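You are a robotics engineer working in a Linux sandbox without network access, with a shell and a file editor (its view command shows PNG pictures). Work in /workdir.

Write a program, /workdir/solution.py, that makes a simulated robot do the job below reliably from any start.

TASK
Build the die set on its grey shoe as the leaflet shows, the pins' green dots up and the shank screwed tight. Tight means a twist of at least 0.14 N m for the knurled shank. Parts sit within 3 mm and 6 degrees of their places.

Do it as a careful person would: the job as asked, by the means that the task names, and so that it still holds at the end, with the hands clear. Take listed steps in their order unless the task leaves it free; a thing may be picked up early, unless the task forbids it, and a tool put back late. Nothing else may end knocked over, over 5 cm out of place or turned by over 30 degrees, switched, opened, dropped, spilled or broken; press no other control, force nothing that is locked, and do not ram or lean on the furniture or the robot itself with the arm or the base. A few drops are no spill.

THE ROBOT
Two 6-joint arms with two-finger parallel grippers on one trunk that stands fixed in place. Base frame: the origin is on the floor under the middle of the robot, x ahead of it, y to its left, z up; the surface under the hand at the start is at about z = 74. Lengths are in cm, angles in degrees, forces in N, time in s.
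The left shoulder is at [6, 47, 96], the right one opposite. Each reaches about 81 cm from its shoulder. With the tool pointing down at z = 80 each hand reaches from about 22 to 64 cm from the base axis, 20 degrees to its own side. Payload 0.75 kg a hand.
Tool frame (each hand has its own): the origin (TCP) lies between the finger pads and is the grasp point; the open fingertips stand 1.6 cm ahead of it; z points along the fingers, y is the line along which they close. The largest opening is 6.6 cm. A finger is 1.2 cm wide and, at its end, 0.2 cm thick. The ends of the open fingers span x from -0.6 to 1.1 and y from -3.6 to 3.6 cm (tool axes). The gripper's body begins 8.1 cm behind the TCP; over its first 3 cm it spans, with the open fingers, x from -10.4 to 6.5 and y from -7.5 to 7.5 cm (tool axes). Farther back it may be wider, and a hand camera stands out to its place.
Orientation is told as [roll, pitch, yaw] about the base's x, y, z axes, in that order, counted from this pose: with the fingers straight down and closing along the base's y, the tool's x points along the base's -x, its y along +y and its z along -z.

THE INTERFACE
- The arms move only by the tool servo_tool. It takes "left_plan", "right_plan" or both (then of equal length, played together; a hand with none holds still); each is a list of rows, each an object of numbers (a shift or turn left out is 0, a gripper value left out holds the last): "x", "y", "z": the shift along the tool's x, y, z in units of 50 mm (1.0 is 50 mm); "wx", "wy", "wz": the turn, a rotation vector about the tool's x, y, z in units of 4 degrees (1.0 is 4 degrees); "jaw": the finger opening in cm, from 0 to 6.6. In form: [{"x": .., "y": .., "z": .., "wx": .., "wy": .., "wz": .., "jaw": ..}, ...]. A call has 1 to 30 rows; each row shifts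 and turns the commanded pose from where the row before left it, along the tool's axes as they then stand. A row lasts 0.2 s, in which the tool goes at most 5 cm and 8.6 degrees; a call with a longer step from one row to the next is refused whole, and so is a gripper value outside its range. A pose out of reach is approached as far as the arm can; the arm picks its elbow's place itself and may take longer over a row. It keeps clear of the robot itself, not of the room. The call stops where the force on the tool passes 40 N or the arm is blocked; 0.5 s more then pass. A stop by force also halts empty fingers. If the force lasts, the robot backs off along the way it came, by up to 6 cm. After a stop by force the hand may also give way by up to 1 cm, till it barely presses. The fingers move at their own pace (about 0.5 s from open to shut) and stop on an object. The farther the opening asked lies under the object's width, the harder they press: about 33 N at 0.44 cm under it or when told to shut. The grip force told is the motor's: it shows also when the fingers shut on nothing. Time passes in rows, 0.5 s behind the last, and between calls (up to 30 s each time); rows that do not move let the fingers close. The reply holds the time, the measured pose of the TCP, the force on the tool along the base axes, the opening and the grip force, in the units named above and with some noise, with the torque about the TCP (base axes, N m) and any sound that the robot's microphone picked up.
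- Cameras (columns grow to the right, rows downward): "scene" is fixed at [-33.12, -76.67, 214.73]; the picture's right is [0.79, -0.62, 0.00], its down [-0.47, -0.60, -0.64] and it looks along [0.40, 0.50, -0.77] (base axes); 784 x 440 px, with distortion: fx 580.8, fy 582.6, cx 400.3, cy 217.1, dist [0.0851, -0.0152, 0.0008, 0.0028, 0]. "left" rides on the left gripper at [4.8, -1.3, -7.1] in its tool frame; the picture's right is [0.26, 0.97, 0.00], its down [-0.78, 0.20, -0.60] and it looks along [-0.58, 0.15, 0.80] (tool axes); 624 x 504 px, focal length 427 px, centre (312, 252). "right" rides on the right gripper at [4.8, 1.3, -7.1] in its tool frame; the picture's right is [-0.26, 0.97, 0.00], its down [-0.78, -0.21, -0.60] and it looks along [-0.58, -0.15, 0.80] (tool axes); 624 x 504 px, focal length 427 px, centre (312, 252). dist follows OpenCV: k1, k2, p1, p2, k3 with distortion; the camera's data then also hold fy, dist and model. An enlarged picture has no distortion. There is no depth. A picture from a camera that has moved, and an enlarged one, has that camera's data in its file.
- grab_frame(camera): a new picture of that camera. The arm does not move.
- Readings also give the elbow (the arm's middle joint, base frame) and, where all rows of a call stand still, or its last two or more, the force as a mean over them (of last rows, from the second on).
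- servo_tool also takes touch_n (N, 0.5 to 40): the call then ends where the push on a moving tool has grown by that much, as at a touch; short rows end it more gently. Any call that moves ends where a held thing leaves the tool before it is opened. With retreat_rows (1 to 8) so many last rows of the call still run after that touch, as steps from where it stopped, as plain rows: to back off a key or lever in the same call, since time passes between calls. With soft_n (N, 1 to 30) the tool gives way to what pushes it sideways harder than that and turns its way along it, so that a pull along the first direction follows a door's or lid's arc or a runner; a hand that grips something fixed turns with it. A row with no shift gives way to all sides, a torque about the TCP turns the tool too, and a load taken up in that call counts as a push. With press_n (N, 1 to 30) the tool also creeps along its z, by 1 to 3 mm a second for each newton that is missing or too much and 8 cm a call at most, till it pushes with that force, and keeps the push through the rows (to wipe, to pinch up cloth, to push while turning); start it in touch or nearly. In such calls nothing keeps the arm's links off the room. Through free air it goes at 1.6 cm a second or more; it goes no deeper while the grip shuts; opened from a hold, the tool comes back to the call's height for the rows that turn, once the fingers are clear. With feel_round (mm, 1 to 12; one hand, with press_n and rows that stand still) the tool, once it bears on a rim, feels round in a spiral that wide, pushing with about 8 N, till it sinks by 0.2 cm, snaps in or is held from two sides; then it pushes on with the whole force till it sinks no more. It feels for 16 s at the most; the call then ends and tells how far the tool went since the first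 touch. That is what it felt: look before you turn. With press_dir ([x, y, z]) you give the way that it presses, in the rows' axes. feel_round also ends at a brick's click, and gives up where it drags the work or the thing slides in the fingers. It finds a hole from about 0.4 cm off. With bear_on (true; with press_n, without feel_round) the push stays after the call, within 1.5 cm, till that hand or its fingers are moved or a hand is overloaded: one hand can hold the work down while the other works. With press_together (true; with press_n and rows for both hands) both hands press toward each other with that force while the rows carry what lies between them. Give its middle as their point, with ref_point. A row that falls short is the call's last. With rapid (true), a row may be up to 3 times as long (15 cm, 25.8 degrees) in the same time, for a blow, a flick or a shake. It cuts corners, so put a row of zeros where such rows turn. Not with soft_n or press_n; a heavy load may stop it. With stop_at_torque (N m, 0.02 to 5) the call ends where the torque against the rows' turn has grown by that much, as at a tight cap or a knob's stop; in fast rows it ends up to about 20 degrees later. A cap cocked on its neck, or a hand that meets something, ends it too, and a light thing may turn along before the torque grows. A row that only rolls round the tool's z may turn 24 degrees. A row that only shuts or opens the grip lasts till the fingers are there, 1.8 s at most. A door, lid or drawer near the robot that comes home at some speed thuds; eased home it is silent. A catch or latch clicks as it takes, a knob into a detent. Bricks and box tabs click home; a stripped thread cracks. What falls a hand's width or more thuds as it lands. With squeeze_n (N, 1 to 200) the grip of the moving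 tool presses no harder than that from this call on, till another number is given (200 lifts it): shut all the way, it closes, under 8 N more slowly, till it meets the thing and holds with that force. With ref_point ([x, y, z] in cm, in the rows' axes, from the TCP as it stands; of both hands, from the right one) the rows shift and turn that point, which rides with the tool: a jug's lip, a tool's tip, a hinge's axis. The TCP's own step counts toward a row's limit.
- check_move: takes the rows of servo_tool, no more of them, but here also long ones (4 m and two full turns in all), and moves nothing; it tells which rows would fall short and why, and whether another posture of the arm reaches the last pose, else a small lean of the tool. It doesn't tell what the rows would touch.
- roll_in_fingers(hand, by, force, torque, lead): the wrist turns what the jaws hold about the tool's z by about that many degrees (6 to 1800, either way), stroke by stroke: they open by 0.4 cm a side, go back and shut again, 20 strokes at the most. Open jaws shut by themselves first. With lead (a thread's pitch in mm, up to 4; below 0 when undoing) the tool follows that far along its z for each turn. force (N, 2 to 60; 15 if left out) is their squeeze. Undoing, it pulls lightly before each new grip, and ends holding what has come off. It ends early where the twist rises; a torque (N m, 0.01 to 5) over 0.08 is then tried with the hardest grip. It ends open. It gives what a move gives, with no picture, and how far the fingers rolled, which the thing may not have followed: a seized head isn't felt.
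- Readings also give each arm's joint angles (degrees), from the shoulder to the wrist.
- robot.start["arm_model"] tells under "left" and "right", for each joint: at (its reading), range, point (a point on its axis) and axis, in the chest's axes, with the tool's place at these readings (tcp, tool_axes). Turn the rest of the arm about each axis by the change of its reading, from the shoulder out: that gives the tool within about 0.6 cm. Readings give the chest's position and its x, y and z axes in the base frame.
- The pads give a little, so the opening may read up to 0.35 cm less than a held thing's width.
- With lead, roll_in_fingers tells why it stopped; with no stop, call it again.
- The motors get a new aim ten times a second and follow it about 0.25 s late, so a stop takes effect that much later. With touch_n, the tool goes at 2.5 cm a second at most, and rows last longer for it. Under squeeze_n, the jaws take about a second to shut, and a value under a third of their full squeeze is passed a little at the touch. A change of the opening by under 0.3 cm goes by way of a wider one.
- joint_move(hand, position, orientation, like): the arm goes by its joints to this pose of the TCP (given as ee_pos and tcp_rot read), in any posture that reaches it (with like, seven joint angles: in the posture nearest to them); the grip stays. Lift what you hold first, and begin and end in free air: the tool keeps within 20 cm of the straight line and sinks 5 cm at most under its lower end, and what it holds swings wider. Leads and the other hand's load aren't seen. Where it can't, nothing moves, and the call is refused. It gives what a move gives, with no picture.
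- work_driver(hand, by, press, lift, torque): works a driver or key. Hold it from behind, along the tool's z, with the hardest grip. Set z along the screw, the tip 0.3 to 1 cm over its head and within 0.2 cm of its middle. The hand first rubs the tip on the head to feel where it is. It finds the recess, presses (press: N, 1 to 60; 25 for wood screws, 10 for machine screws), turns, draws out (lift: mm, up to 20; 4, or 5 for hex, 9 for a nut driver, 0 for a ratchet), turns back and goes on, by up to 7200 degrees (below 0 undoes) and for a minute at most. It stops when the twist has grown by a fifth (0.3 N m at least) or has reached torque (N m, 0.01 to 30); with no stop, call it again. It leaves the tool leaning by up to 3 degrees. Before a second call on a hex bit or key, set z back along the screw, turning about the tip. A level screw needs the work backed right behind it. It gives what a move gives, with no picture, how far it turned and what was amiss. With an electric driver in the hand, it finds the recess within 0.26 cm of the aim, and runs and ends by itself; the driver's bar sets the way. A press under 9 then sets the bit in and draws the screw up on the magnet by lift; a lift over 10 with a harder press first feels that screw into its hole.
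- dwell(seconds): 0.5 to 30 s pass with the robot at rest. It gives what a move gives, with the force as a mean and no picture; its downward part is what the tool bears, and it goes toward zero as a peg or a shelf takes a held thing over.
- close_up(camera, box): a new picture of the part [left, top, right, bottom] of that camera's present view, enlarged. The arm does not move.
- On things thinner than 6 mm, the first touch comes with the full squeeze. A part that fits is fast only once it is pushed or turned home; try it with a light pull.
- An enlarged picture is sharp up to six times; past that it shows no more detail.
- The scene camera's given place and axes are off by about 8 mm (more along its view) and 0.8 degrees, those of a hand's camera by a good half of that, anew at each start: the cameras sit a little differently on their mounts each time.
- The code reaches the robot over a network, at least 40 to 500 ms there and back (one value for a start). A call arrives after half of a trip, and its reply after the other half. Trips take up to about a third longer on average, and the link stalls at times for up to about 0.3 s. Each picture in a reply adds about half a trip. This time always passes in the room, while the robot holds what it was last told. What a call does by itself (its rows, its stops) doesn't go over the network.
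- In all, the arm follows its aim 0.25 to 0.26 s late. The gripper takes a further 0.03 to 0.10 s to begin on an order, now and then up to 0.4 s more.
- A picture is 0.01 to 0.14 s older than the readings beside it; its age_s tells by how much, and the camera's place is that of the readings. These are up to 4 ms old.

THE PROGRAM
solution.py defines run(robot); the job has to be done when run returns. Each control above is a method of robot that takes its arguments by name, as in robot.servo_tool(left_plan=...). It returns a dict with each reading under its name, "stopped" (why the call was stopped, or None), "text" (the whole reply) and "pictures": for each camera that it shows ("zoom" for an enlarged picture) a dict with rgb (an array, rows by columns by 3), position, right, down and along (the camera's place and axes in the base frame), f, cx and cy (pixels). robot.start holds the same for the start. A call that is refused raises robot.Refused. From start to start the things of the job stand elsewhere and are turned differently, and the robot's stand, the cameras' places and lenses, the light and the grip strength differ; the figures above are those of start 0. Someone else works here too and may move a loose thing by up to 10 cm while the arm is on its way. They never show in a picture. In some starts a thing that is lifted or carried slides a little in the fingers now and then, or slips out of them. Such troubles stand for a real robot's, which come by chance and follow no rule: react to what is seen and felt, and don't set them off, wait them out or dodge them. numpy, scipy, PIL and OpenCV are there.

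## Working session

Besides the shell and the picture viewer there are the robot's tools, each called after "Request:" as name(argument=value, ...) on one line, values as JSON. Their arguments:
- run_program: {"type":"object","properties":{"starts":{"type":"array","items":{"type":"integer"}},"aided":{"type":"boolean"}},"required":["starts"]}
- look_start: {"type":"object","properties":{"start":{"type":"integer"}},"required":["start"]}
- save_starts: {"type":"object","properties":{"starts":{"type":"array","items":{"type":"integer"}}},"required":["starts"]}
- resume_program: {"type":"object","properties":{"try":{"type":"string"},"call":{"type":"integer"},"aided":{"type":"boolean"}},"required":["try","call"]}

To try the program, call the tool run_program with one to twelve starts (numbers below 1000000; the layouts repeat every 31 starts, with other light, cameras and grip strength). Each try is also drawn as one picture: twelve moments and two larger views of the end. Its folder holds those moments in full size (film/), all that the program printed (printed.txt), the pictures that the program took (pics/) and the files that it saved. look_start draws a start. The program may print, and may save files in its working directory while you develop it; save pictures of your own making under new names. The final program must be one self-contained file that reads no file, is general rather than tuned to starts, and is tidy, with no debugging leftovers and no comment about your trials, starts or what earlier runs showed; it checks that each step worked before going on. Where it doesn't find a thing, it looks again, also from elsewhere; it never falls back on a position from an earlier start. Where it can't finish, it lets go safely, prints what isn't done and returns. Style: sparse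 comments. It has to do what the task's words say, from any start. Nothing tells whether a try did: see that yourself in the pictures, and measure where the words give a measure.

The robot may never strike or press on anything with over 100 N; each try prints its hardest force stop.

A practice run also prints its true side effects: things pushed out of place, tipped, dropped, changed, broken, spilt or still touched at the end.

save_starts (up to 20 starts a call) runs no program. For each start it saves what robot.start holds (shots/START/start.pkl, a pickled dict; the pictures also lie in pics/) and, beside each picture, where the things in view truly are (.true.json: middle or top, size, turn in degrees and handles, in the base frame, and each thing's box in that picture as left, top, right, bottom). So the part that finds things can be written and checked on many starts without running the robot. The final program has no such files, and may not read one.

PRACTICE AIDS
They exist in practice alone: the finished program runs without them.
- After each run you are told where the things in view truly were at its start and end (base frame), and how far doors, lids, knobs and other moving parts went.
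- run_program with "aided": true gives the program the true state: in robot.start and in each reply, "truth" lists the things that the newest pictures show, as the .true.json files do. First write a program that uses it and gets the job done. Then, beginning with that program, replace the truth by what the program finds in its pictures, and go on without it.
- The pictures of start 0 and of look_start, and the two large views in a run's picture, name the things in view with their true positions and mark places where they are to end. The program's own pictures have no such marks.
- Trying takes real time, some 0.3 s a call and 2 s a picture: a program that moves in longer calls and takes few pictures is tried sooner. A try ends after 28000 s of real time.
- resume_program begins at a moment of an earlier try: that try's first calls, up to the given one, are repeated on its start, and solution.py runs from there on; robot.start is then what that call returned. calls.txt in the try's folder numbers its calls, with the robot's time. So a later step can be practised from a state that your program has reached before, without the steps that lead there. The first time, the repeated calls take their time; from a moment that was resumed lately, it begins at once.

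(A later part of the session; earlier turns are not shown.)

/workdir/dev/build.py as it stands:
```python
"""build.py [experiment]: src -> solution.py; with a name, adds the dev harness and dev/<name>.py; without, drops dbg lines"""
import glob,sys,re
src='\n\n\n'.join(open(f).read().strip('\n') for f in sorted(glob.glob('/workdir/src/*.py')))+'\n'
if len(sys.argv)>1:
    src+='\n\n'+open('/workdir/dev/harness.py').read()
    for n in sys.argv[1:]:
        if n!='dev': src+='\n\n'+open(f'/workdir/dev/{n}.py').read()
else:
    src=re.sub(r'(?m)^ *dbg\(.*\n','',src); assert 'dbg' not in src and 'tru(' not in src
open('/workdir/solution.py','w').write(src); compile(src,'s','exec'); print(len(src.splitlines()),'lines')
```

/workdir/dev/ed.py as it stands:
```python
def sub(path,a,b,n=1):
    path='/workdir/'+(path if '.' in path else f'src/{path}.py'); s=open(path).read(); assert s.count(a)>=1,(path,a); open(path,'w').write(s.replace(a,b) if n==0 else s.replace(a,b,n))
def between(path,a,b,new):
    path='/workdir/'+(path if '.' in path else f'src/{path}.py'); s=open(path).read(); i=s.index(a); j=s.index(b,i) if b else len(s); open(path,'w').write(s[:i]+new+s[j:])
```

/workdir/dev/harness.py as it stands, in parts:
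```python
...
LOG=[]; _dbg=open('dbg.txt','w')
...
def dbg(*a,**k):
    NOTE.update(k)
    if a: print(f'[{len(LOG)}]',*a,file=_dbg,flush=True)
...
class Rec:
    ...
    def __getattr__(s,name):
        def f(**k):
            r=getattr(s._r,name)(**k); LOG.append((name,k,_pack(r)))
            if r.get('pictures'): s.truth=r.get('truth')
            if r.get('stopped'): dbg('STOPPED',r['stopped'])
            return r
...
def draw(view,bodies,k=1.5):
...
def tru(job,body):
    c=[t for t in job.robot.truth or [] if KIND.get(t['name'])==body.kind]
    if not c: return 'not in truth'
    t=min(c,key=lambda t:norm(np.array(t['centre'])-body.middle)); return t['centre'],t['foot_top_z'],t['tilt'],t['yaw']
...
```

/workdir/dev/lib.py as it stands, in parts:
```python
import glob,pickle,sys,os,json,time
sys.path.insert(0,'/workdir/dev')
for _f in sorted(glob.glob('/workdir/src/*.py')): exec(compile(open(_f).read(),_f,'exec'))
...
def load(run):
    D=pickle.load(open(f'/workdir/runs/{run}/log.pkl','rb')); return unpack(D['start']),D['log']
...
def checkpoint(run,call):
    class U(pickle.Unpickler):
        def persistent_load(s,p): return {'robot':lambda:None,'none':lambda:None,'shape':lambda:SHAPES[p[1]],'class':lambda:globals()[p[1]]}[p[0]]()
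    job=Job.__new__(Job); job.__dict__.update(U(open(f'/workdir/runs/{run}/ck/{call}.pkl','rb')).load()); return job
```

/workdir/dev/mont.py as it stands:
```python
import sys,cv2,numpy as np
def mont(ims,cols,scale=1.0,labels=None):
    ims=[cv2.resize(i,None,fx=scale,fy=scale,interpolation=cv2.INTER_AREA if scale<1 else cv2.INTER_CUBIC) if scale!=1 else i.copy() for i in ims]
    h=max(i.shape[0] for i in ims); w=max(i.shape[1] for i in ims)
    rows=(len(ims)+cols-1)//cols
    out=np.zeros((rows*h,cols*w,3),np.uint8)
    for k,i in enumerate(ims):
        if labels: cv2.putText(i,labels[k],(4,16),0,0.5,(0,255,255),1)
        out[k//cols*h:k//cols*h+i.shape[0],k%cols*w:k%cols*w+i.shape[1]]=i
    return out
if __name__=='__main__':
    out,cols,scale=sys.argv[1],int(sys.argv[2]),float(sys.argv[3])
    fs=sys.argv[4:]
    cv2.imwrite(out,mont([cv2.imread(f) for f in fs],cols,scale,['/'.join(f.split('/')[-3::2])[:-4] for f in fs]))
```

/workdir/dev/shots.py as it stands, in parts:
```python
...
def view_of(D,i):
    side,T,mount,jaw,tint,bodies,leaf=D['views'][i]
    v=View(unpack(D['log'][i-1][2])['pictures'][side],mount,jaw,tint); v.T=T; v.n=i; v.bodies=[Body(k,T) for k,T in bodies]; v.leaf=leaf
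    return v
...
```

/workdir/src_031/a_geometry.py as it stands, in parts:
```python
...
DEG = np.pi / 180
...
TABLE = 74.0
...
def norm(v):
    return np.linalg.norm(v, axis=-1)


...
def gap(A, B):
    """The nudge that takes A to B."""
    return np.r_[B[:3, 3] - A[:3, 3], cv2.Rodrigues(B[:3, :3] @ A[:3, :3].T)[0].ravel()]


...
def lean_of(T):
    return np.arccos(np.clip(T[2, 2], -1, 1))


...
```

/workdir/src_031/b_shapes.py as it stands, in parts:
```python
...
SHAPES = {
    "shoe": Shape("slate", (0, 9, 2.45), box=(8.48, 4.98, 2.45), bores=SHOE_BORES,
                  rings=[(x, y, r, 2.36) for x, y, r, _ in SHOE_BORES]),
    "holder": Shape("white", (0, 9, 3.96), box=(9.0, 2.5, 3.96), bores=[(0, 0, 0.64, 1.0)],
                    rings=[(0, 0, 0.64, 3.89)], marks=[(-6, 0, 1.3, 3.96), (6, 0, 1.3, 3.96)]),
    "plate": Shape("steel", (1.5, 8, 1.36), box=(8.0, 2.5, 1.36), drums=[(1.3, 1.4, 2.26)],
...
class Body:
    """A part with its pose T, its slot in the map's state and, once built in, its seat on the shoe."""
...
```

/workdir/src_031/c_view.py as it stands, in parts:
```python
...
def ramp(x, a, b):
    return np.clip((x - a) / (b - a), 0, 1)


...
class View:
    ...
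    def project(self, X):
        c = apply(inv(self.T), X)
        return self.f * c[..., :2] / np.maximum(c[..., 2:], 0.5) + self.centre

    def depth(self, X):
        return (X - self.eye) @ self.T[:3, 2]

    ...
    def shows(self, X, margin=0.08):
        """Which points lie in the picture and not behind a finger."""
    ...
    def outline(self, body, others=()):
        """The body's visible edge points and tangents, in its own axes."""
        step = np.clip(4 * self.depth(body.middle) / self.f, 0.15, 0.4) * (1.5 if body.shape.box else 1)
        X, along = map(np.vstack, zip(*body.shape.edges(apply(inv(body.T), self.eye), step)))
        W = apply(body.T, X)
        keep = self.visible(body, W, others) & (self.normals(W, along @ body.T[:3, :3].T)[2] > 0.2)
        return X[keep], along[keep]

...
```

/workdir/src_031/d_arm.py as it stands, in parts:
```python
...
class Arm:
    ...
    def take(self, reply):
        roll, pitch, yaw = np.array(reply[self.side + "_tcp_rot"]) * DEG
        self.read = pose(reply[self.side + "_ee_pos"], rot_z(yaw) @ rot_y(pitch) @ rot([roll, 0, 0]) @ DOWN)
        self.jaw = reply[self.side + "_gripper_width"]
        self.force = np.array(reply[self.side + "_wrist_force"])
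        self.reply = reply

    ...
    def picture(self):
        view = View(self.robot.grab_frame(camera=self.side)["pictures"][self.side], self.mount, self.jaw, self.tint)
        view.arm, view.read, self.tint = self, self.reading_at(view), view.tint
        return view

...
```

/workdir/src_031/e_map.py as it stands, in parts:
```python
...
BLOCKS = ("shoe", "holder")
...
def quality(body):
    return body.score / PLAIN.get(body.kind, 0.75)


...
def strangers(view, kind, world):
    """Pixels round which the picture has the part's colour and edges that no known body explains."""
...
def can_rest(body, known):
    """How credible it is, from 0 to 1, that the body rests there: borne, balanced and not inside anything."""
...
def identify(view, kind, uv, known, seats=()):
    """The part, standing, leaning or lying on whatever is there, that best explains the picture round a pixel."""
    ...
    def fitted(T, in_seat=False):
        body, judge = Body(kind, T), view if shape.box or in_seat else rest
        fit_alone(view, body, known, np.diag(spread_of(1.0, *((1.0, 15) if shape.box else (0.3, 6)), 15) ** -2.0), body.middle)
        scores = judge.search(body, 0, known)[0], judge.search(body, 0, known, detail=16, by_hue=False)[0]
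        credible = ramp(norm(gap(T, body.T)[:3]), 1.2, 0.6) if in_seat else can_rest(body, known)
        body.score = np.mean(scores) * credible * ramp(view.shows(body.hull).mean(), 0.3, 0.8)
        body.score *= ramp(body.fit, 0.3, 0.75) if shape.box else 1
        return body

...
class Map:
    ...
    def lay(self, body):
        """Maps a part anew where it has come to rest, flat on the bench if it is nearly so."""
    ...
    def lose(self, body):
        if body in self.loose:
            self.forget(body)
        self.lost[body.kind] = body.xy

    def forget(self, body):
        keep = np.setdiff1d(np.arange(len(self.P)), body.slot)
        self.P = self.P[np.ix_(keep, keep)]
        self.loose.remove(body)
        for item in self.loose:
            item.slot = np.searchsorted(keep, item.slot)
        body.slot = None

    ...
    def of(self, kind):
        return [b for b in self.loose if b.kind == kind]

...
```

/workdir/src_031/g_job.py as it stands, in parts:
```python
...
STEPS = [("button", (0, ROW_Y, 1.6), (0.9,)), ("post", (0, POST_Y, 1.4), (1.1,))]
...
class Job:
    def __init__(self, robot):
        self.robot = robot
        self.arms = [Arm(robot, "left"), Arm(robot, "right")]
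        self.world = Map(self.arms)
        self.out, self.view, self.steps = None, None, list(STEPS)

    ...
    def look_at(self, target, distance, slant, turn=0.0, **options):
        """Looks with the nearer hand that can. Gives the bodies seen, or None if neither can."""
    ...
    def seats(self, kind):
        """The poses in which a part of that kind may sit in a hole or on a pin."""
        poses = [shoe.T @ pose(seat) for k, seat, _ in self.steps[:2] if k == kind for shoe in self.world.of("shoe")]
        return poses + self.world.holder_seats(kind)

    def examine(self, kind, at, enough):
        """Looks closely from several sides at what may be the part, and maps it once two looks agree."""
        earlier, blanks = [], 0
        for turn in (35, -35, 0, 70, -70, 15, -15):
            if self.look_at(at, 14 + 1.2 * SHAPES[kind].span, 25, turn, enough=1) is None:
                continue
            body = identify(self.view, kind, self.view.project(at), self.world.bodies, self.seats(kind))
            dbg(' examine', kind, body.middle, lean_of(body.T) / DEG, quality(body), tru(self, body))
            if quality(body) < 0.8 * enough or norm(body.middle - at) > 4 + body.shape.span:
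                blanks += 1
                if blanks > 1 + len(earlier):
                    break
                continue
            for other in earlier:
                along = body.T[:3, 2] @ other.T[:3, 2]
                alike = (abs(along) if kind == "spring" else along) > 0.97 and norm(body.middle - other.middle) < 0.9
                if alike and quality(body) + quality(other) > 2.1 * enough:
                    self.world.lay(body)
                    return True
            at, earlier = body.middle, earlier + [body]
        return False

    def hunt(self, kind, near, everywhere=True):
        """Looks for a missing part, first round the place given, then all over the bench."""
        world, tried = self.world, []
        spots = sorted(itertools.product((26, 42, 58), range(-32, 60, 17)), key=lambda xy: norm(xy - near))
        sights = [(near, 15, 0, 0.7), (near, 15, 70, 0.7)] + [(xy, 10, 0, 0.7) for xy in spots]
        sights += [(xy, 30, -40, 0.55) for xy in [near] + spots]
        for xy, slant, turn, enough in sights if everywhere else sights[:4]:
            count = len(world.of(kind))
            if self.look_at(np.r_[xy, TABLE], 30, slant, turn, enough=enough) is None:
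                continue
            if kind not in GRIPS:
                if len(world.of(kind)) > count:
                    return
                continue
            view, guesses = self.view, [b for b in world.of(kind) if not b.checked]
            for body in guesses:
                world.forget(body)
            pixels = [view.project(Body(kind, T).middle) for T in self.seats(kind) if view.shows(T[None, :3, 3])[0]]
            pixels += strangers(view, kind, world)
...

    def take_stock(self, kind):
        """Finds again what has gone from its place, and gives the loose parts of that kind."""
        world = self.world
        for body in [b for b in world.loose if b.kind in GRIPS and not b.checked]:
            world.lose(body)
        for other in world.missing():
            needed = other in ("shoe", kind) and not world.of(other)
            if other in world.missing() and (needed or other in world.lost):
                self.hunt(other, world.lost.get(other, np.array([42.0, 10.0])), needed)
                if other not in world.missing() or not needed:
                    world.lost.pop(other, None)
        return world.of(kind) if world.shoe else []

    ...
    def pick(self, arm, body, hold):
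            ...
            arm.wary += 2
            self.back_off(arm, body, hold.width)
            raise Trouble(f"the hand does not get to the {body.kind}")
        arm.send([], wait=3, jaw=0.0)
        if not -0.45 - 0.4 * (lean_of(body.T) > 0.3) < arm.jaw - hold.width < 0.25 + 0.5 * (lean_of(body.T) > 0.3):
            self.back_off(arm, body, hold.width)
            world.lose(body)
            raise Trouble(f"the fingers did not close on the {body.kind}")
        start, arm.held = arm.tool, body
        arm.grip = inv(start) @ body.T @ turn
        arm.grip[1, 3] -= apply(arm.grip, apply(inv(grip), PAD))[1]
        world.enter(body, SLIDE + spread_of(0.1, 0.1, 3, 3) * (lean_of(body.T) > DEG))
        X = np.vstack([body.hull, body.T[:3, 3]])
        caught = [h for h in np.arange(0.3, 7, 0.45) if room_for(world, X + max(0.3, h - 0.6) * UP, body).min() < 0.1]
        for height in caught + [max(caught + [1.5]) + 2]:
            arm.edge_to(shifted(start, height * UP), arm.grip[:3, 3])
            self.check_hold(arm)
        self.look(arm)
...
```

View /workdir/v/a.png

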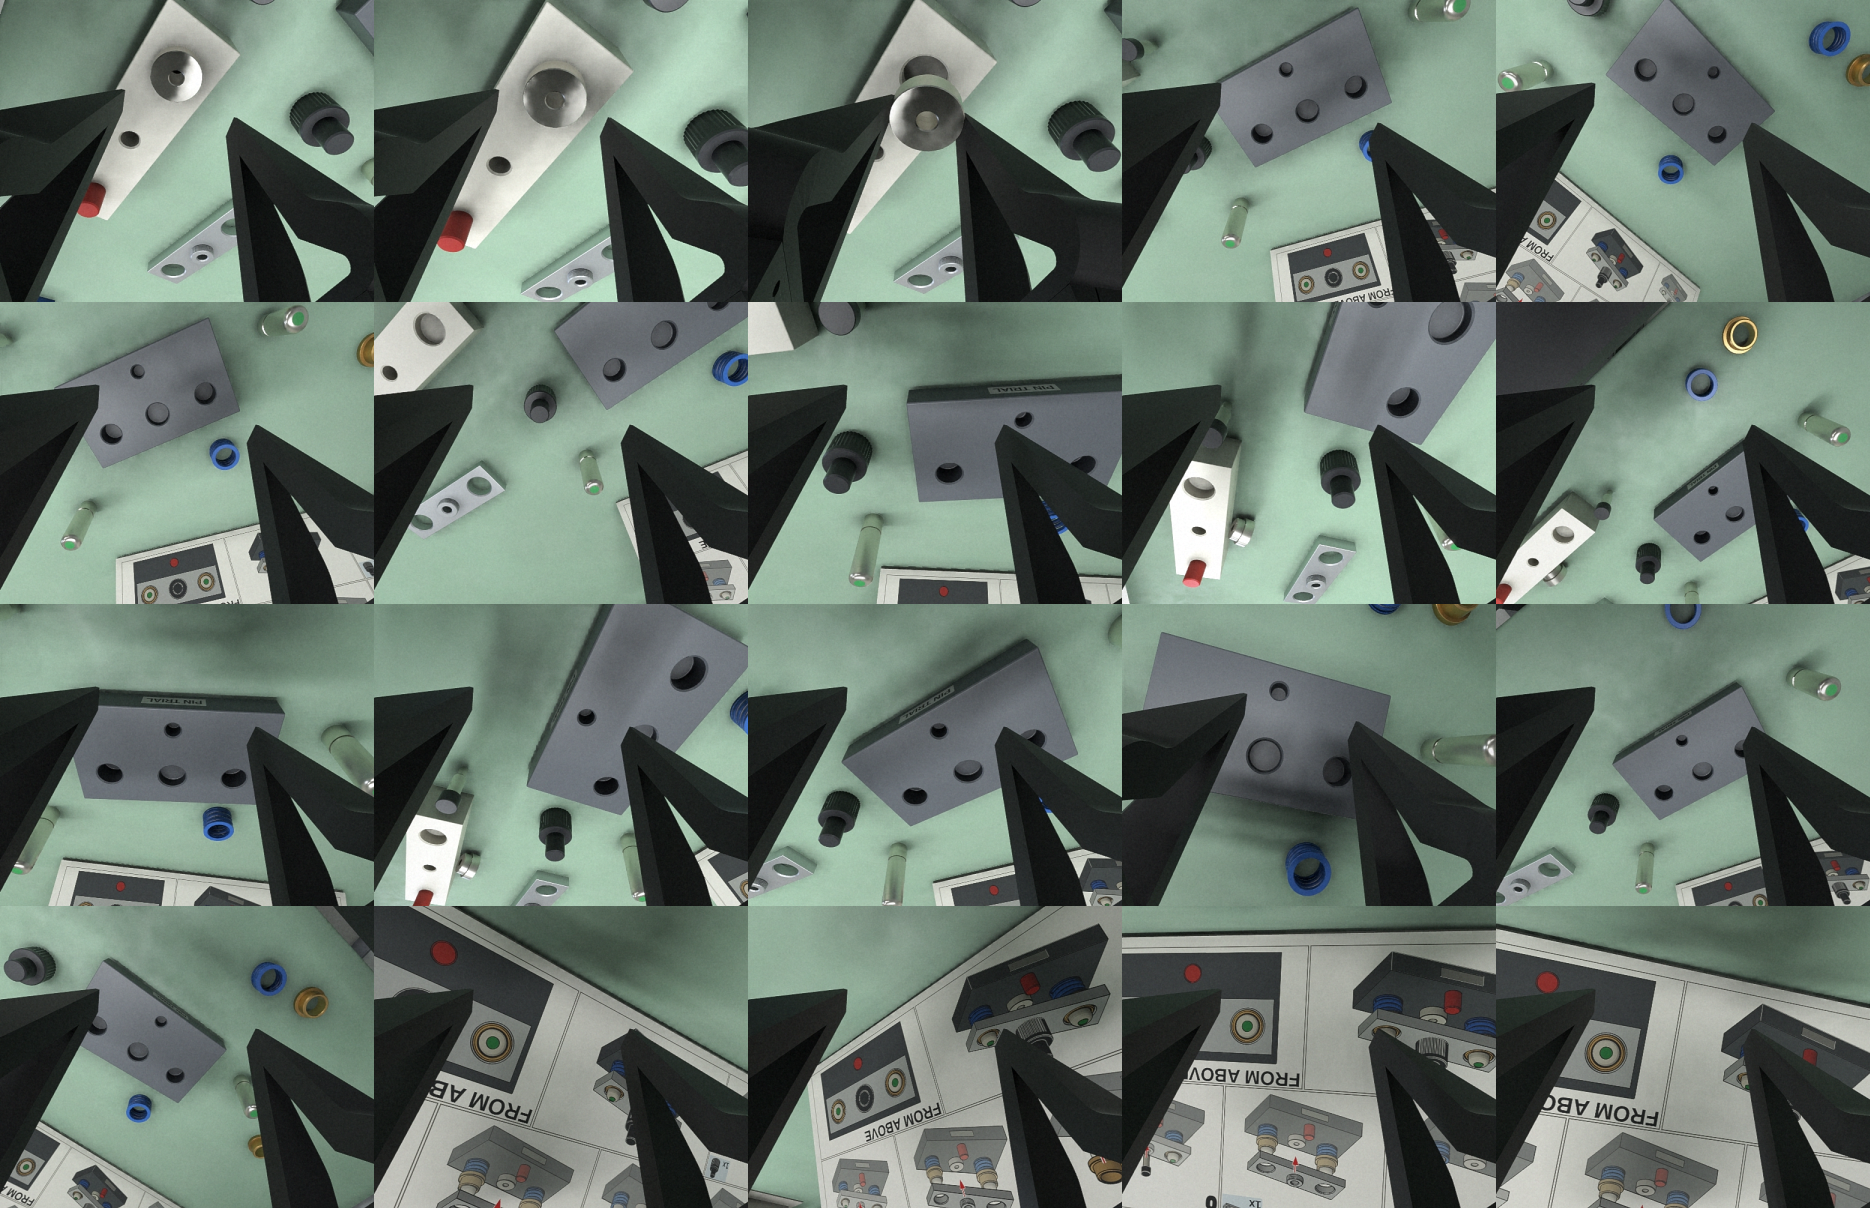

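Request:
run_program(starts=[201], aided=true)

```text
start 201: the program ran to its end; ended at 709 s after 526 calls; force stops 0; side effects: none; picture: runs/033_start201/film.png
truly, at the start (base frame, cm): passed pin middle [50.1, 1.4, 77.6], turned 84.0 degrees; die spring middle [49.8, 20.7, 75.1], turned 75.0 degrees; passed pin middle [38.2, 29.9, 77.6], turned -77.0 degrees; die spring middle [26.0, 22.4, 75.1], turned 97.0 degrees; guide bush middle [45.2, 40.6, 75.0], turned 109.0 degrees; die button middle [28.6, -1.7, 78.1], turned -87.0 degrees; stop post middle [29.1, -13.7, 78.6], turned -87.0 degrees; top plate middle [44.4, -18.0, 75.1], turned 88.0 degrees; round punch middle [29.2, 4.5, 76.4], turned 82.0 degrees; knurled shank middle [40.3, 1.3, 76.4], turned 21.0 degrees; punch holder middle [28.9, -7.7, 76.0], turned -87.0 degrees; die shoe middle [40.1, 15.5, 75.2], turned -90.0 degrees
truly, at the end (base frame, cm): passed pin middle [41.7, 9.9, 78.1], turned 82.0 degrees; die spring middle [41.8, 9.9, 77.6], turned 64.0 degrees; guide bush middle [41.9, 21.1, 79.7], turned -69.0 degrees; passed pin middle [41.9, 21.1, 78.1], turned -88.0 degrees; die spring middle [41.9, 21.0, 77.6], turned 106.0 degrees; guide bush middle [41.7, 9.9, 79.7], turned 66.0 degrees; die button middle [41.8, 15.5, 76.6], turned -57.0 degrees; stop post middle [37.0, 15.5, 77.1], turned -70.0 degrees; top plate middle [41.8, 15.5, 80.4], turned 88.0 degrees; knurled shank middle [41.8, 15.5, 83.2], turned 26.0 degrees; spool carton middle [30.6, -45.5, 75.6], turned -87.0 degrees; card box left inner wall middle [36.6, -57.6, 74.1], turned to 0.0 degrees (shut 90.0, open 0.0); card box left wall top middle [36.6, -61.0, 74.1], turned to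 0.0 degrees (shut 90.0, open 0.0); card box left front ear middle [26.9, -65.0, 74.1], turned to 0.0 degrees (shut 90.0, open 0.0); card box left outer wall middle [36.6, -64.5, 74.1], turned to 0.0 degrees (shut 90.0, open 0.0); card box left back ear middle [46.3, -65.0, 74.1], turned to 0.0 degrees (shut 90.0, open 0.0)
truly, parts that move: card box left inner wall turns from 90 (shut) to 0 (open) degrees: 0 at the start, 0 to 0 on the way, 0 at the end; card box left wall top turns from 90 (shut) to 0 (open) degrees: 0 at the start, 0 to 0 on the way, 0 at the end; card box left outer wall turns from 90 (shut) to 0 (open) degrees: 0 at the start, 0 to 0 on the way, 0 at the end; card box left back ear turns from 90 (shut) to 0 (open) degrees: 0 at the start, 0 to 0 on the way, 0 at the end; card box left front ear turns from 90 (shut) to 0 (open) degrees: 0 at the start, 0 to 0 on the way, 0 at the end
The die set is built and its shank is tight.
```

```bash
cd /workdir; sed -n '48,62p' runs/032_start201/calls.txt | cut -c1-260; cat runs/032_start201/pics/055_left.json; python3 - <<'E'
import sys; sys.path.insert(0,'/workdir/dev')
from lib import *
f=sorted(glob.glob('runs/032_start201/pics/*.png')); ims=[]
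for x in f[16:88]:
    im=cv2.imread(x); cv2.putText(im,os.path.basename(x)[:3],(5,60),0,2,(0,255,255),4); ims.append(im)
cv2.imwrite('v/a.png',mont(ims,9,0.33))
job=checkpoint('033_start201',sorted(int(x[:-4]) for x in os.listdir('runs/033_start201/ck'))[0]); print(job.world.leaflet.T)
E
```

```text
48 98.7 s grab_frame
49 107.2 s servo_tool
50 107.3 s grab_frame
51 124.6 s servo_tool
52 124.7 s grab_frame
53 131.8 s servo_tool
54 131.9 s grab_frame
55 137.6 s servo_tool
56 137.7 s grab_frame
57 150.9 s servo_tool
58 151.0 s grab_frame
59 156.5 s servo_tool
60 156.7 s grab_frame
61 161.6 s servo_tool
62 161.8 s grab_frame
{"position": [34.22, 17.67, 102.0], "right": [0.432, 0.9005, 0.0492], "down": [0.8057, -0.4099, 0.4275], "along": [0.4052, -0.145, -0.9027], "f": 427.2, "cx": 312.0, "cy": 252.0, "age_s": 0.033}[[ 0.99   0.139  0.    63.   ]
 [-0.139  0.99   0.    21.5  ]
 [ 0.     0.     1.    74.   ]
 [ 0.     0.     0.     1.   ]]
```

View /workdir/v/a.png

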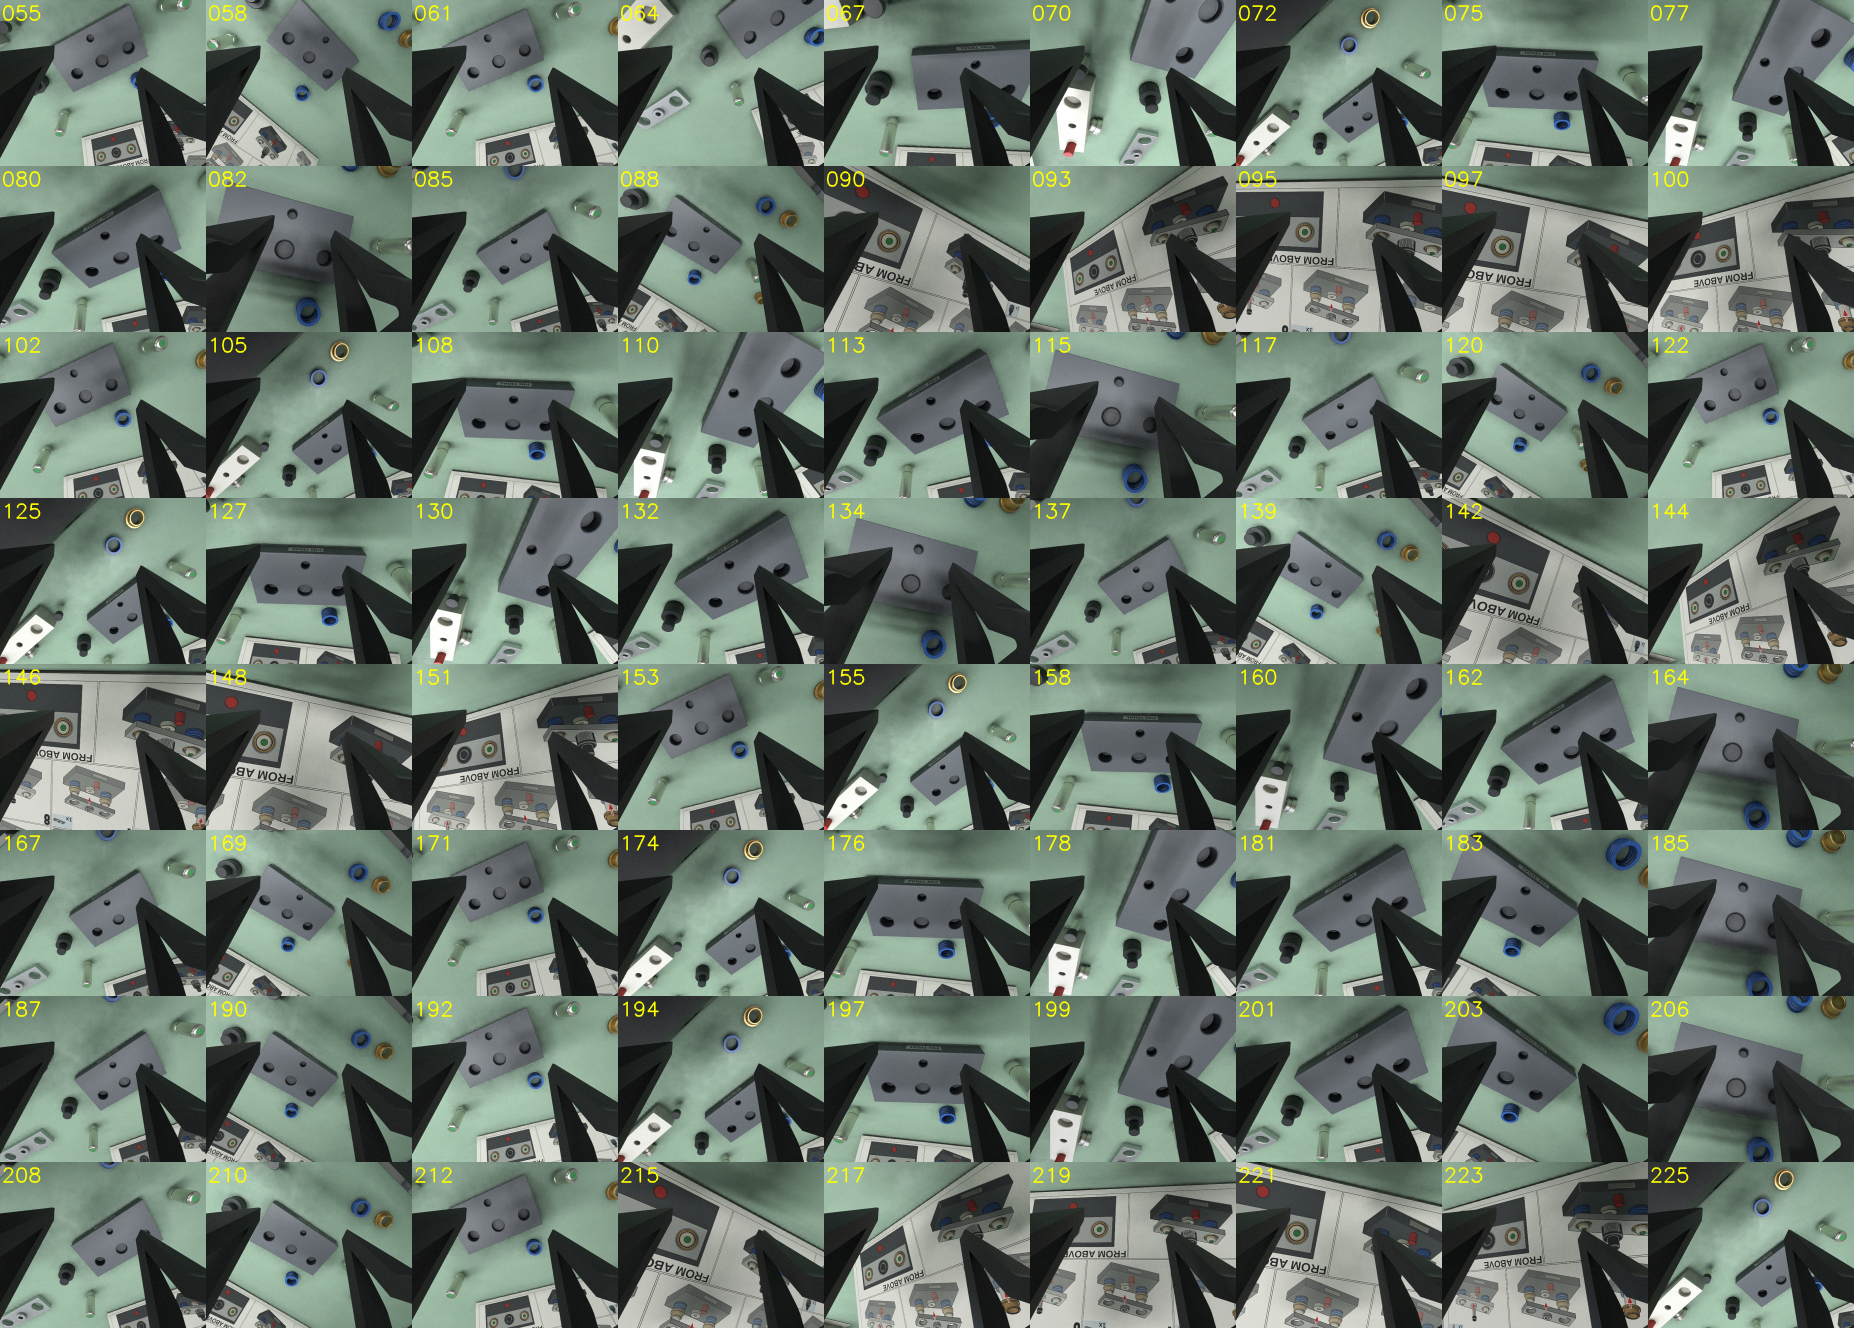

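```bash
cd /workdir; cat dev/exq.py; python3 dev/exq.py 2>&1 | cut -c1-400 | head -30; cat dev/x_resume.py; sed -n '40,48p' runs/032_start201/calls.txt
```

```text
import glob,re,sys,numpy as np,collections
T=collections.defaultdict(list);F=collections.defaultdict(list)
for f in sorted(glob.glob('/workdir/runs/0*/dbg.txt')):
    if int(f.split('/')[3][:3])<int(sys.argv[1]): continue
    for l in open(f):
        m=re.search(r'examine (\w+) \[(.*?)\] (\S+) (\S+) \(\[(.*?)\], \[.*?\], (\S+),',l)
        if m:
            p=np.array(m[2].split(),float); t=np.array(m[5].split(','),float); ok=np.linalg.norm(p-t)<1 and (abs(float(m[3])-float(m[6]))<15 or m[1]=='spring')
            (T if ok else F)[m[1]].append(round(float(m[4]),2))
for k in set(T)|set(F): print(k,'true',sorted(T[k]),'\n   false',sorted(F[k])[-12:])
Traceback (most recent call last):
  File "/workdir/dev/exq.py", line 4, in <module>
    if int(f.split('/')[3][:3])<int(sys.argv[1]): continue
                                    ~~~~~~~~^^^
IndexError: list index out of range
def _init(job,robot):
    class U(pickle.Unpickler):
        def persistent_load(s,p): return {'robot':lambda:robot,'none':lambda:None,'shape':lambda:SHAPES[p[1]],'class':lambda:globals()[p[1]]}[p[0]]()
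    run,call=open('/workdir/dev/resume.txt').read().split()
    job.__dict__.update(U(open(f'/workdir/runs/{run}/ck/{call}.pkl','rb')).load()); LOG.extend([('skip',{},{})]*int(call))
Job.__init__=_init; Job.survey=lambda job:None
Arm.stops=0
40 72.7 s servo_tool
41 72.8 s grab_frame
42 75.7 s servo_tool
43 77.7 s servo_tool
44 77.9 s grab_frame
45 87.5 s servo_tool
46 87.6 s grab_frame
47 98.6 s servo_tool
48 98.7 s grab_frame
```

```bash
cd /workdir; python3 dev/exq.py 25 | cut -c1-520; sed -n '30,40p' runs/032_start201/calls.txt | tr '\n' ';'; ls runs/032_start201/pics/*.png | sed -n '14,18p'
```

```text
button true [0.63, 0.66, 0.67, 0.67, 0.69, 0.7, 0.76, 0.77, 1.03, 1.19, 1.25, 1.29] 
   false [0.84, 0.84, 0.84, 0.84, 0.84, 0.85, 0.85, 0.86, 0.87, 0.89, 0.93, 1.05]
plate true [1.17, 1.18, 1.21, 1.22, 1.24, 1.25] 
   false [0.41, 0.42, 0.45, 0.47, 0.49, 0.5, 0.64, 0.65, 1.03, 1.07, 1.16, 1.22]
spring true [0.87, 1.05, 1.15, 1.16, 1.17, 1.21] 
   false [1.07, 1.17, 1.24, 1.27]
post true [] 
   false [1.17, 1.17]
shank true [0.78, 0.98, 1.1, 1.15, 1.22] 
   false [0.68, 0.68, 0.69, 0.69, 0.7, 0.71, 0.73, 0.74, 0.75, 0.77, 1.05, 1.29]
punch true [0.66, 0.71, 0.84, 0.88, 0.92, 0.97, 0.99, 1.06] 
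   false []
pin true [0.86, 0.88, 0.96, 1.02, 1.15, 1.22, 1.24, 1.31] 
   false [1.13, 1.3]
bush true [1.01, 1.05, 1.16, 1.16, 1.17, 1.2] 
   false []
30 62.6 s servo_tool;31 63.8 s servo_tool;32 64.8 s servo_tool;33 65.7 s servo_tool;34 66.5 s servo_tool;35 67.3 s servo_tool;36 68.8 s servo_tool;37 69.8 s servo_tool;38 70.7 s servo_tool;39 71.5 s servo_tool;40 72.7 s servo_tool;runs/032_start201/pics/032_left.png
runs/032_start201/pics/035_left.png
runs/032_start201/pics/051_left.png
runs/032_start201/pics/055_left.png
runs/032_start201/pics/058_left.png
```

```bash
cd /workdir/dev; python3 - <<'E'
from ed import *
between('g_job','    def examine(self','    def take_stock','''    def examine(self, kind, at, enough):
        """Looks closely from several sides at what may be the part. Gives it if two looks agree, or else None."""
        earlier, blanks = [], 0
        for turn in (35, -35, 0, 70, -70, 15, -15):
            if self.look_at(at, 14 + 1.2 * SHAPES[kind].span, 25, turn, enough=1) is None:
                continue
            body = identify(self.view, kind, self.view.project(at), self.world.bodies, self.seats(kind))
            dbg(' examine', kind, body.middle, lean_of(body.T) / DEG, quality(body), tru(self, body))
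            if quality(body) < 0.8 * enough or norm(body.middle - at) > 4 + body.shape.span:
                blanks += 1
                if blanks > 1 + len(earlier):
                    break
                continue
            for other in earlier:
                along = body.T[:3, 2] @ other.T[:3, 2]
                alike = (abs(along) if kind == "spring" else along) > 0.97 and norm(body.middle - other.middle) < 0.9
                if alike and quality(body) + quality(other) > 2.1 * enough:
                    body.score = (body.score + other.score) / 2
                    return body
            at, earlier = body.middle, earlier + [body]
        return None

    def guesses(self, kind):
        """What may be the part in the last picture."""
        world, view = self.world, self.view
        found = [b for b in world.of(kind) if not b.checked]
        for body in found:
            world.forget(body)
        pixels = [view.project(Body(kind, T).middle) for T in self.seats(kind) if view.shows(T[None, :3, 3])[0]]
        return found + [identify(view, kind, uv, world.bodies, self.seats(kind))
                        for uv in pixels + strangers(view, kind, world)]

    def hunt(self, kind, near, everywhere=True):
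        """Looks for a missing part round the place given, then all over the bench. A doubtful find has to wait."""
        def credit(body):
            return quality(body) - 0.1 * sum(k == kind and norm(xy - body.xy) < 2.5 for k, xy in self.finds)

        world, doubtful, count = self.world, [], len(self.world.of(kind))
        spots = sorted(itertools.product((26, 42, 58), range(-32, 60, 17)), key=lambda xy: norm(xy - near))
        for slant, turn, enough in ((12, 0, 0.7), (30, -40, 0.55))[:1 + everywhere]:
            sights, tried = [(near, turn), (near, turn + 70)] + [(xy, turn) for xy in spots], []
            for xy, heading in sights if everywhere else sights[:4]:
                if self.look_at(np.r_[xy, TABLE], 30, slant, heading, enough=enough) is None:
                    continue
                if kind in BLOCKS and len(world.of(kind)) > count:
                    return
                guesses = [] if kind in BLOCKS else self.guesses(kind)
                for guess in sorted(guesses, key=lambda b: 0.02 * norm(b.xy - near) - credit(b)):
                    if credit(guess) > 0.7 * enough and all(norm(guess.xy - p) > 2.5 for p in tried):
                        tried.append(guess.xy)
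                        doubtful += filter(None, [self.examine(kind, guess.middle, enough)])
                        if doubtful and credit(doubtful[-1]) > 0.85:
                            return self.accept(doubtful[-1])
            if everywhere and doubtful and max(map(credit, doubtful)) > 2 * enough - 0.7:
                return self.accept(max(doubtful, key=credit))

    def accept(self, body):
        self.finds.append((body.kind, body.xy))
        self.world.lay(body)

''')
sub('g_job','self.out, self.view, self.steps = None, None, list(STEPS)','self.out, self.view, self.steps, self.finds = None, None, list(STEPS), []')
sub('g_job','start, arm.held = arm.tool, body\n','start, arm.held, self.finds = arm.tool, body, []\n')
sub('e_map','''        credible = ramp(norm(gap(T, body.T)[:3]), 1.2, 0.6) if in_seat else can_rest(body, known)
        body.score = np.mean(scores) * credible * ramp(view.shows(body.hull).mean(), 0.3, 0.8)
''','''        body.score = np.mean(scores) * ramp(view.shows(body.hull).mean(), 0.3, 0.8)
        if in_seat:
            body.score *= ramp(norm(gap(T, body.T)[:3]), 1.2, 0.6)
        else:
            unhidden = len(view.outline(body, known)[0]) / (1 + len(view.outline(body)[0]))
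            body.score *= can_rest(body, known) * ramp(unhidden, 0.2, 0.7)
''')
open('x_201.py','w').write('''_i0=Job.__init__
def _i(job,robot):
    _i0(job,robot)
    for arm in job.arms: arm.take(robot.start)
    job.out,job.finds=job.arms[0],[]; job.world.lose(job.world.of('button')[0]); job.world.lost['button']=np.array([38.,13.])
Job.__init__=_i
''')
E
cd ..; ls runs/033_start201/ck | sort -n | head -1; echo "033_start201 $(ls runs/033_start201/ck | sort -n | head -1 | cut -d. -f1)" > dev/resume.txt; python3 dev/build.py x_resume x_201
```

```text
22.pkl
1996 lines
```

Request:
resume_program(try="032_start201", call=42, aided=true)

```text
start 201: the program ran to its end; ended at 12719 s after 3376 calls; force stops 0; side effects: none; picture: runs/034_start201/film.png
truly, at the start (base frame, cm): passed pin middle [50.1, 1.4, 77.6], turned 84.0 degrees; die spring middle [49.8, 20.7, 75.1], turned 75.0 degrees; passed pin middle [38.2, 29.9, 77.6], turned -77.0 degrees; die spring middle [26.0, 22.4, 75.1], turned 97.0 degrees; guide bush middle [45.2, 40.6, 75.0], turned 109.0 degrees; die button middle [28.6, -1.7, 78.1], turned -87.0 degrees; stop post middle [29.1, -13.7, 78.6], turned -87.0 degrees; top plate middle [44.4, -18.0, 75.1], turned 88.0 degrees; round punch middle [29.2, 4.5, 76.4], turned 82.0 degrees; knurled shank middle [40.3, 1.3, 76.4], turned 21.0 degrees; punch holder middle [28.9, -7.7, 76.0], turned -87.0 degrees; die shoe middle [40.1, 15.5, 75.2], turned -90.0 degrees
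truly, at the end (base frame, cm): passed pin middle [50.1, 1.4, 77.6], turned 84.0 degrees; die spring middle [49.8, 20.7, 75.1], turned 75.0 degrees; passed pin middle [38.2, 29.9, 77.6], turned -77.0 degrees; die spring middle [26.0, 22.4, 75.1], turned 97.0 degrees; guide bush middle [45.2, 40.6, 75.0], turned 109.0 degrees; stop post middle [29.1, -13.7, 78.6], turned -87.0 degrees; top plate middle [44.4, -18.0, 75.1], turned 88.0 degrees; round punch middle [29.2, 4.5, 76.4], turned 82.0 degrees; knurled shank middle [40.3, 1.3, 76.4], turned 21.0 degrees; spool carton middle [30.6, -45.5, 75.6], turned -87.0 degrees; card box left inner wall middle [36.6, -57.6, 74.1], turned to 0.0 degrees (shut 90.0, open 0.0); card box left wall top middle [36.6, -61.0, 74.1], turned to 0.0 degrees (shut 90.0, open 0.0); card box left front ear middle [26.9, -65.0, 74.1], turned to 0.0 degrees (shut 90.0, open 0.0); card box left outer wall middle [36.6, -64.5, 74.1], turned to 0.0 degrees (shut 90.0, open 0.0); card box left back ear middle [46.3, -65.0, 74.1], turned to 0.0 degrees (shut 90.0, open 0.0)
truly, parts that move: card box left inner wall turns from 90 (shut) to 0 (open) degrees: 0 at the start, 0 to 0 on the way, 0 at the end; card box left wall top turns from 90 (shut) to 0 (open) degrees: 0 at the start, 0 to 0 on the way, 0 at the end; card box left outer wall turns from 90 (shut) to 0 (open) degrees: 0 at the start, 0 to 0 on the way, 0 at the end; card box left back ear turns from 90 (shut) to 0 (open) degrees: 0 at the start, 0 to 0 on the way, 0 at the end; card box left front ear turns from 90 (shut) to 0 (open) degrees: 0 at the start, 0 to 0 on the way, 0 at the end
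Stopped, as the button did not get to its place: it or the shoe is not to be found. Not done: button, post, pin, pin, spring, spring, bush, bush, plate, punch, shank, tightening the shank.
```

```bash
cd /workdir; grep -E "TROUBLE|=====" runs/034_start201/dbg.txt | cut -c1-150; grep -E "examine" runs/034_start201/dbg.txt | sed -E 's/([0-9]\.[0-9]{2})[0-9]+/\1/g; s/ +/ /g; s/examine button//' | cut -c1-110 | head -50
```

```text
[124] ===== button left 32  0.0 [34.46 15.56] 69 -> [55. 34. 74.] 0 25
[127] TROUBLE the button is not where it was
[410] TROUBLE no hand can take the button
[693] ===== button left 32  0.0 [34.38 16.47] 68 -> [55. 30. 74.] 0 23
[696] TROUBLE the button is not where it was
[996] ===== button left 32  0.0 [34.35 16.09] 67 -> [55. 32. 74.] 0 24
[999] TROUBLE the button is not where it was
[1262] TROUBLE no hand can take the button
[1587] TROUBLE no hand can take the button
[1875] TROUBLE no hand can take the button
[2164] ===== button left -72  1.0 [62.01 12.96] 122 -> [54.51 35.14 75.49] 90 147
[2167] TROUBLE the button is not where it was
[2475] ===== button right 36  0.0 [24.73 -0.3 ] 73 -> [29. 14. 74.] 0 28
[2477] TROUBLE the button is not where it was
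[2764] ===== button right 28  0.0 [24.84 -7.75] 70 -> [29. 12. 74.] 0 27
[2767] TROUBLE the button is not where it was
[3087] ===== button left 36  0.0 [24.77 -0.07] 73 -> [55. 30. 74.] 0 28
[3089] TROUBLE the button is not where it was
[34]  [34.37 15.01 77.87] 66.71 0.77 ([32.8, -10.0, 75.4], [73.6, 77.3], 90, -108.0)
[36]  [35.36 14.61 77.96] 98.31 0.49 ([32.8, -10.0, 75.4], [73.6, 77.3], 90, -108.0)
[38]  [34.46 15.56 77.91] 69.09 0.71 ([32.8, -10.0, 75.4], [73.6, 77.3], 90, -108.0)
[44]  [62.61 13.44 74.98] 0.28 0.21 ([32.8, -10.0, 75.4], [73.6, 77.3], 90, -108.0)
[46]  [60.7 13.08 75.43] 72.47 0.39 ([32.8, -10.0, 75.4], [73.6, 77.3], 90, -108.0)
[57]  [60.57 3.88 75.36] 102.30 0.56 ([32.8, -10.0, 75.4], [73.6, 77.3], 90, -108.0)
[61]  [60.9 0.86 75.56] 68.52 0.71 ([32.8, -10.0, 75.4], [73.6, 77.3], 90, -108.0)
[63]  [60.55 1.27 75.43] 80.37 0.52 ([32.8, -10.0, 75.4], [73.6, 77.3], 90, -108.0)
[65]  [62.66 1.81 75.54] 90.30 0.64 ([32.8, -10.0, 75.4], [73.6, 77.3], 90, -108.0)
[67]  [66.82 1.24 75.09] 178.42 0.53 ([32.8, -10.0, 75.4], [73.6, 77.3], 90, -108.0)
[72]  [26.23 -8.01 79.43] 93.75 0.40 ([32.8, -10.0, 75.4], [73.6, 77.3], 90, -108.0)
[74]  [24.8 -7.82 79.36] 69.75 0.53 ([32.8, -10.0, 75.4], [73.6, 77.3], 90, -108.0)
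[79]  [63.97 27.28 75.56] 119.61 0.66 ([32.8, -10.0, 75.4], [73.6, 77.3], 90, -108.0)
[81]  [64.37 27.03 75.36] 72.16 0.29 ([32.8, -10.0, 75.4], [73.6, 77.3], 90, -108.0)
[83]  [64.79 28.07 74.98] 0.95 0.32 ([32.8, -10.0, 75.4], [73.6, 77.3], 90, -108.0)
[85]  [63.86 26.9 75.52] 66.73 0.60 ([32.8, -10.0, 75.4], [73.6, 77.3], 90, -108.0)
[87]  [64.17 27.23 75.39] 104.28 0.61 ([32.8, -10.0, 75.4], [73.6, 77.3], 90, -108.0)
[89]  [64.12 27.33 75.45] 69.68 0.28 ([32.8, -10.0, 75.4], [73.6, 77.3], 90, -108.0)
[91]  [64.3 27.9 75.46] 72.63 0.28 ([32.8, -10.0, 75.4], [73.6, 77.3], 90, -108.0)
[93]  [64.72 31.48 75.36] 115.94 0.45 ([32.8, -10.0, 75.4], [73.6, 77.3], 90, -108.0)
[95]  [65.39 32.73 75.48] 73.10 0.28 ([32.8, -10.0, 75.4], [73.6, 77.3], 90, -108.0)
[97]  [67.14 35.63 74.96] 4.64 0.30 ([32.8, -10.0, 75.4], [73.6, 77.3], 90, -108.0)
[99]  [65.49 36.36 75.51] 120.34 0.67 ([32.8, -10.0, 75.4], [73.6, 77.3], 90, -108.0)
[101]  [67.32 34.6 75.66] 72.58 0.28 ([32.8, -10.0, 75.4], [73.6, 77.3], 90, -108.0)
[103]  [65.39 34.97 75.53] 106.26 0.66 ([32.8, -10.0, 75.4], [73.6, 77.3], 90, -108.0)
[105]  [67.08 34.55 75.11] 4.70 0.35 ([32.8, -10.0, 75.4], [73.6, 77.3], 90, -108.0)
[107]  [67.46 34.56 74.91] 1.90 0.39 ([32.8, -10.0, 75.4], [73.6, 77.3], 90, -108.0)
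[141]  [34.26 15.43 77.91] 65.23 0.77 ([32.8, -10.0, 75.4], [73.6, 77.3], 90, -108.0)
[143]  [35.25 16.07 77.95] 99.24 0.48 ([32.8, -10.0, 75.4], [73.6, 77.3], 90, -108.0)
[145]  [34.46 15.68 77.84] 69.11 0.71 ([32.8, -10.0, 75.4], [73.6, 77.3], 90, -108.0)
[149]  [63.82 17.8 74.98] 174.22 0.34 ([32.8, -10.0, 75.4], [73.6, 77.3], 90, -108.0)
[151]  [62.76 18.56 75.39] 113.87 0.58 ([32.8, -10.0, 75.4], [73.6, 77.3], 90, -108.0)
[153]  [63.23 17.63 74.97] 1.19 0.26 ([32.8, -10.0, 75.4], [73.6, 77.3], 90, -108.0)
[155]  [63.23 17.85 75.02] 0.59 0.35 ([32.8, -10.0, 75.4], [73.6, 77.3], 90, -108.0)
[161]  [63.98 13.59 75.61] 67.78 0.35 ([32.8, -10.0, 75.4], [73.6, 77.3], 90, -108.0)
[163]  [61.8 13.49 75.41] 69.46 0.47 ([32.8, -10.0, 75.4], [73.6, 77.3], 90, -108.0)
[165]  [63.26 7.03 75.47] 73.49 0.20 ([32.8, -10.0, 75.4], [73.6, 77.3], 90, -108.0)
[167]  [59.62 7.45 75.44] 71.43 0.29 ([32.8, -10.0, 75.4], [73.6, 77.3], 90, -108.0)
[172]  [60.23 2.06 75.28] 73.03 0.35 ([32.8, -10.0, 75.4], [73.6, 77.3], 90, -108.0)
[176]  [60.63 1.18 75.57] 69.13 0.67 ([32.8, -10.0, 75.4], [73.6, 77.3], 90, -108.0)
[178]  [60.52 1.28 75.44] 80.21 0.53 ([32.8, -10.0, 75.4], [73.6, 77.3], 90, -108.0)
[180]  [61.68 1.02 75.38] 86.31 0.73 ([32.8, -10.0, 75.4], [73.6, 77.3], 90, -108.0)
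[182]  [60.48 1.17 75.51] 88.30 0.30 ([32.8, -10.0, 75.4], [73.6, 77.3], 90, -108.0)
[186]  [63.93 26.36 75.45] 118.84 0.70 ([32.8, -10.0, 75.4], [73.6, 77.3], 90, -108.0)
[188]  [64.39 26.56 75.3 ] 70.66 0.34 ([32.8, -10.0, 75.4], [73.6, 77.3], 90, -108.0)
[190]  [63.98 24.94 75.45] 72.41 0.29 ([32.8, -10.0, 75.4], [73.6, 77.3], 90, -108.0)
[192]  [63.47 25.38 75.53] 116.81 0.62 ([32.8, -10.0, 75.4], [73.6, 77.3], 90, -108.0)
[194]  [63.79 25.75 75.38] 70.85 0.43 ([32.8, -10.0, 75.4], [73.6, 77.3], 90, -108.0)
[196]  [63.3 24.9 75.49] 67.77 0.32 ([32.8, -10.0, 75.4], [73.6, 77.3], 90, -108.0)
[198]  [67.54 35.19 75.12] 1.41 0.34 ([32.8, -10.0, 75.4], [73.6, 77.3], 90, -108.0)
```

```bash
cd /workdir; cd dev; python3 - <<'E'
from ed import *
sub('dev/harness.py','''        def f(**k):
''','''        def f(**k):
            if len([1 for l in LOG if l[0]=='grab_frame'])>330: raise RuntimeError('too many pictures')
''')
E
cd ..; python3 - <<'E'
import sys; sys.path.insert(0,'/workdir/dev')
from shots import *
D=pickle.load(open('runs/034_start201/log.pkl','rb'))
keep=[i for i in D['views'] if i<=700]
D2=dict(start=D['start'],log=D['log'][:701],views={i:D['views'][i] for i in keep}); pickle.dump(D2,open('runs/034_start201/log.pkl','wb'))
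t=np.array([32.8,-10.4,75.4]); ims=[]
for i in keep[:200]:
    v=view_of(D2,i)
    if v.shows(t[None])[0] and v.depth(t)<50 and i<410:
        im=draw(v,v.bodies,1); uv=v.project(t); c=cv2.resize(cv2.getRectSubPix(im,(130,130),tuple(map(float,uv))),(230,230)); cv2.putText(c,f'{i} {D2["views"][i][0][0]}',(2,14),0,.5,(0,255,255),1); ims.append(c)
cv2.imwrite('v/a.png',mont(ims[:24],8,1)); print(len(ims))
E
rm -rf runs/034_start201/pics runs/034_start201/o; df -h /workdir | tail -1
```

```text
41
/dev/vda        252G  8.4G   73G  11% /
```

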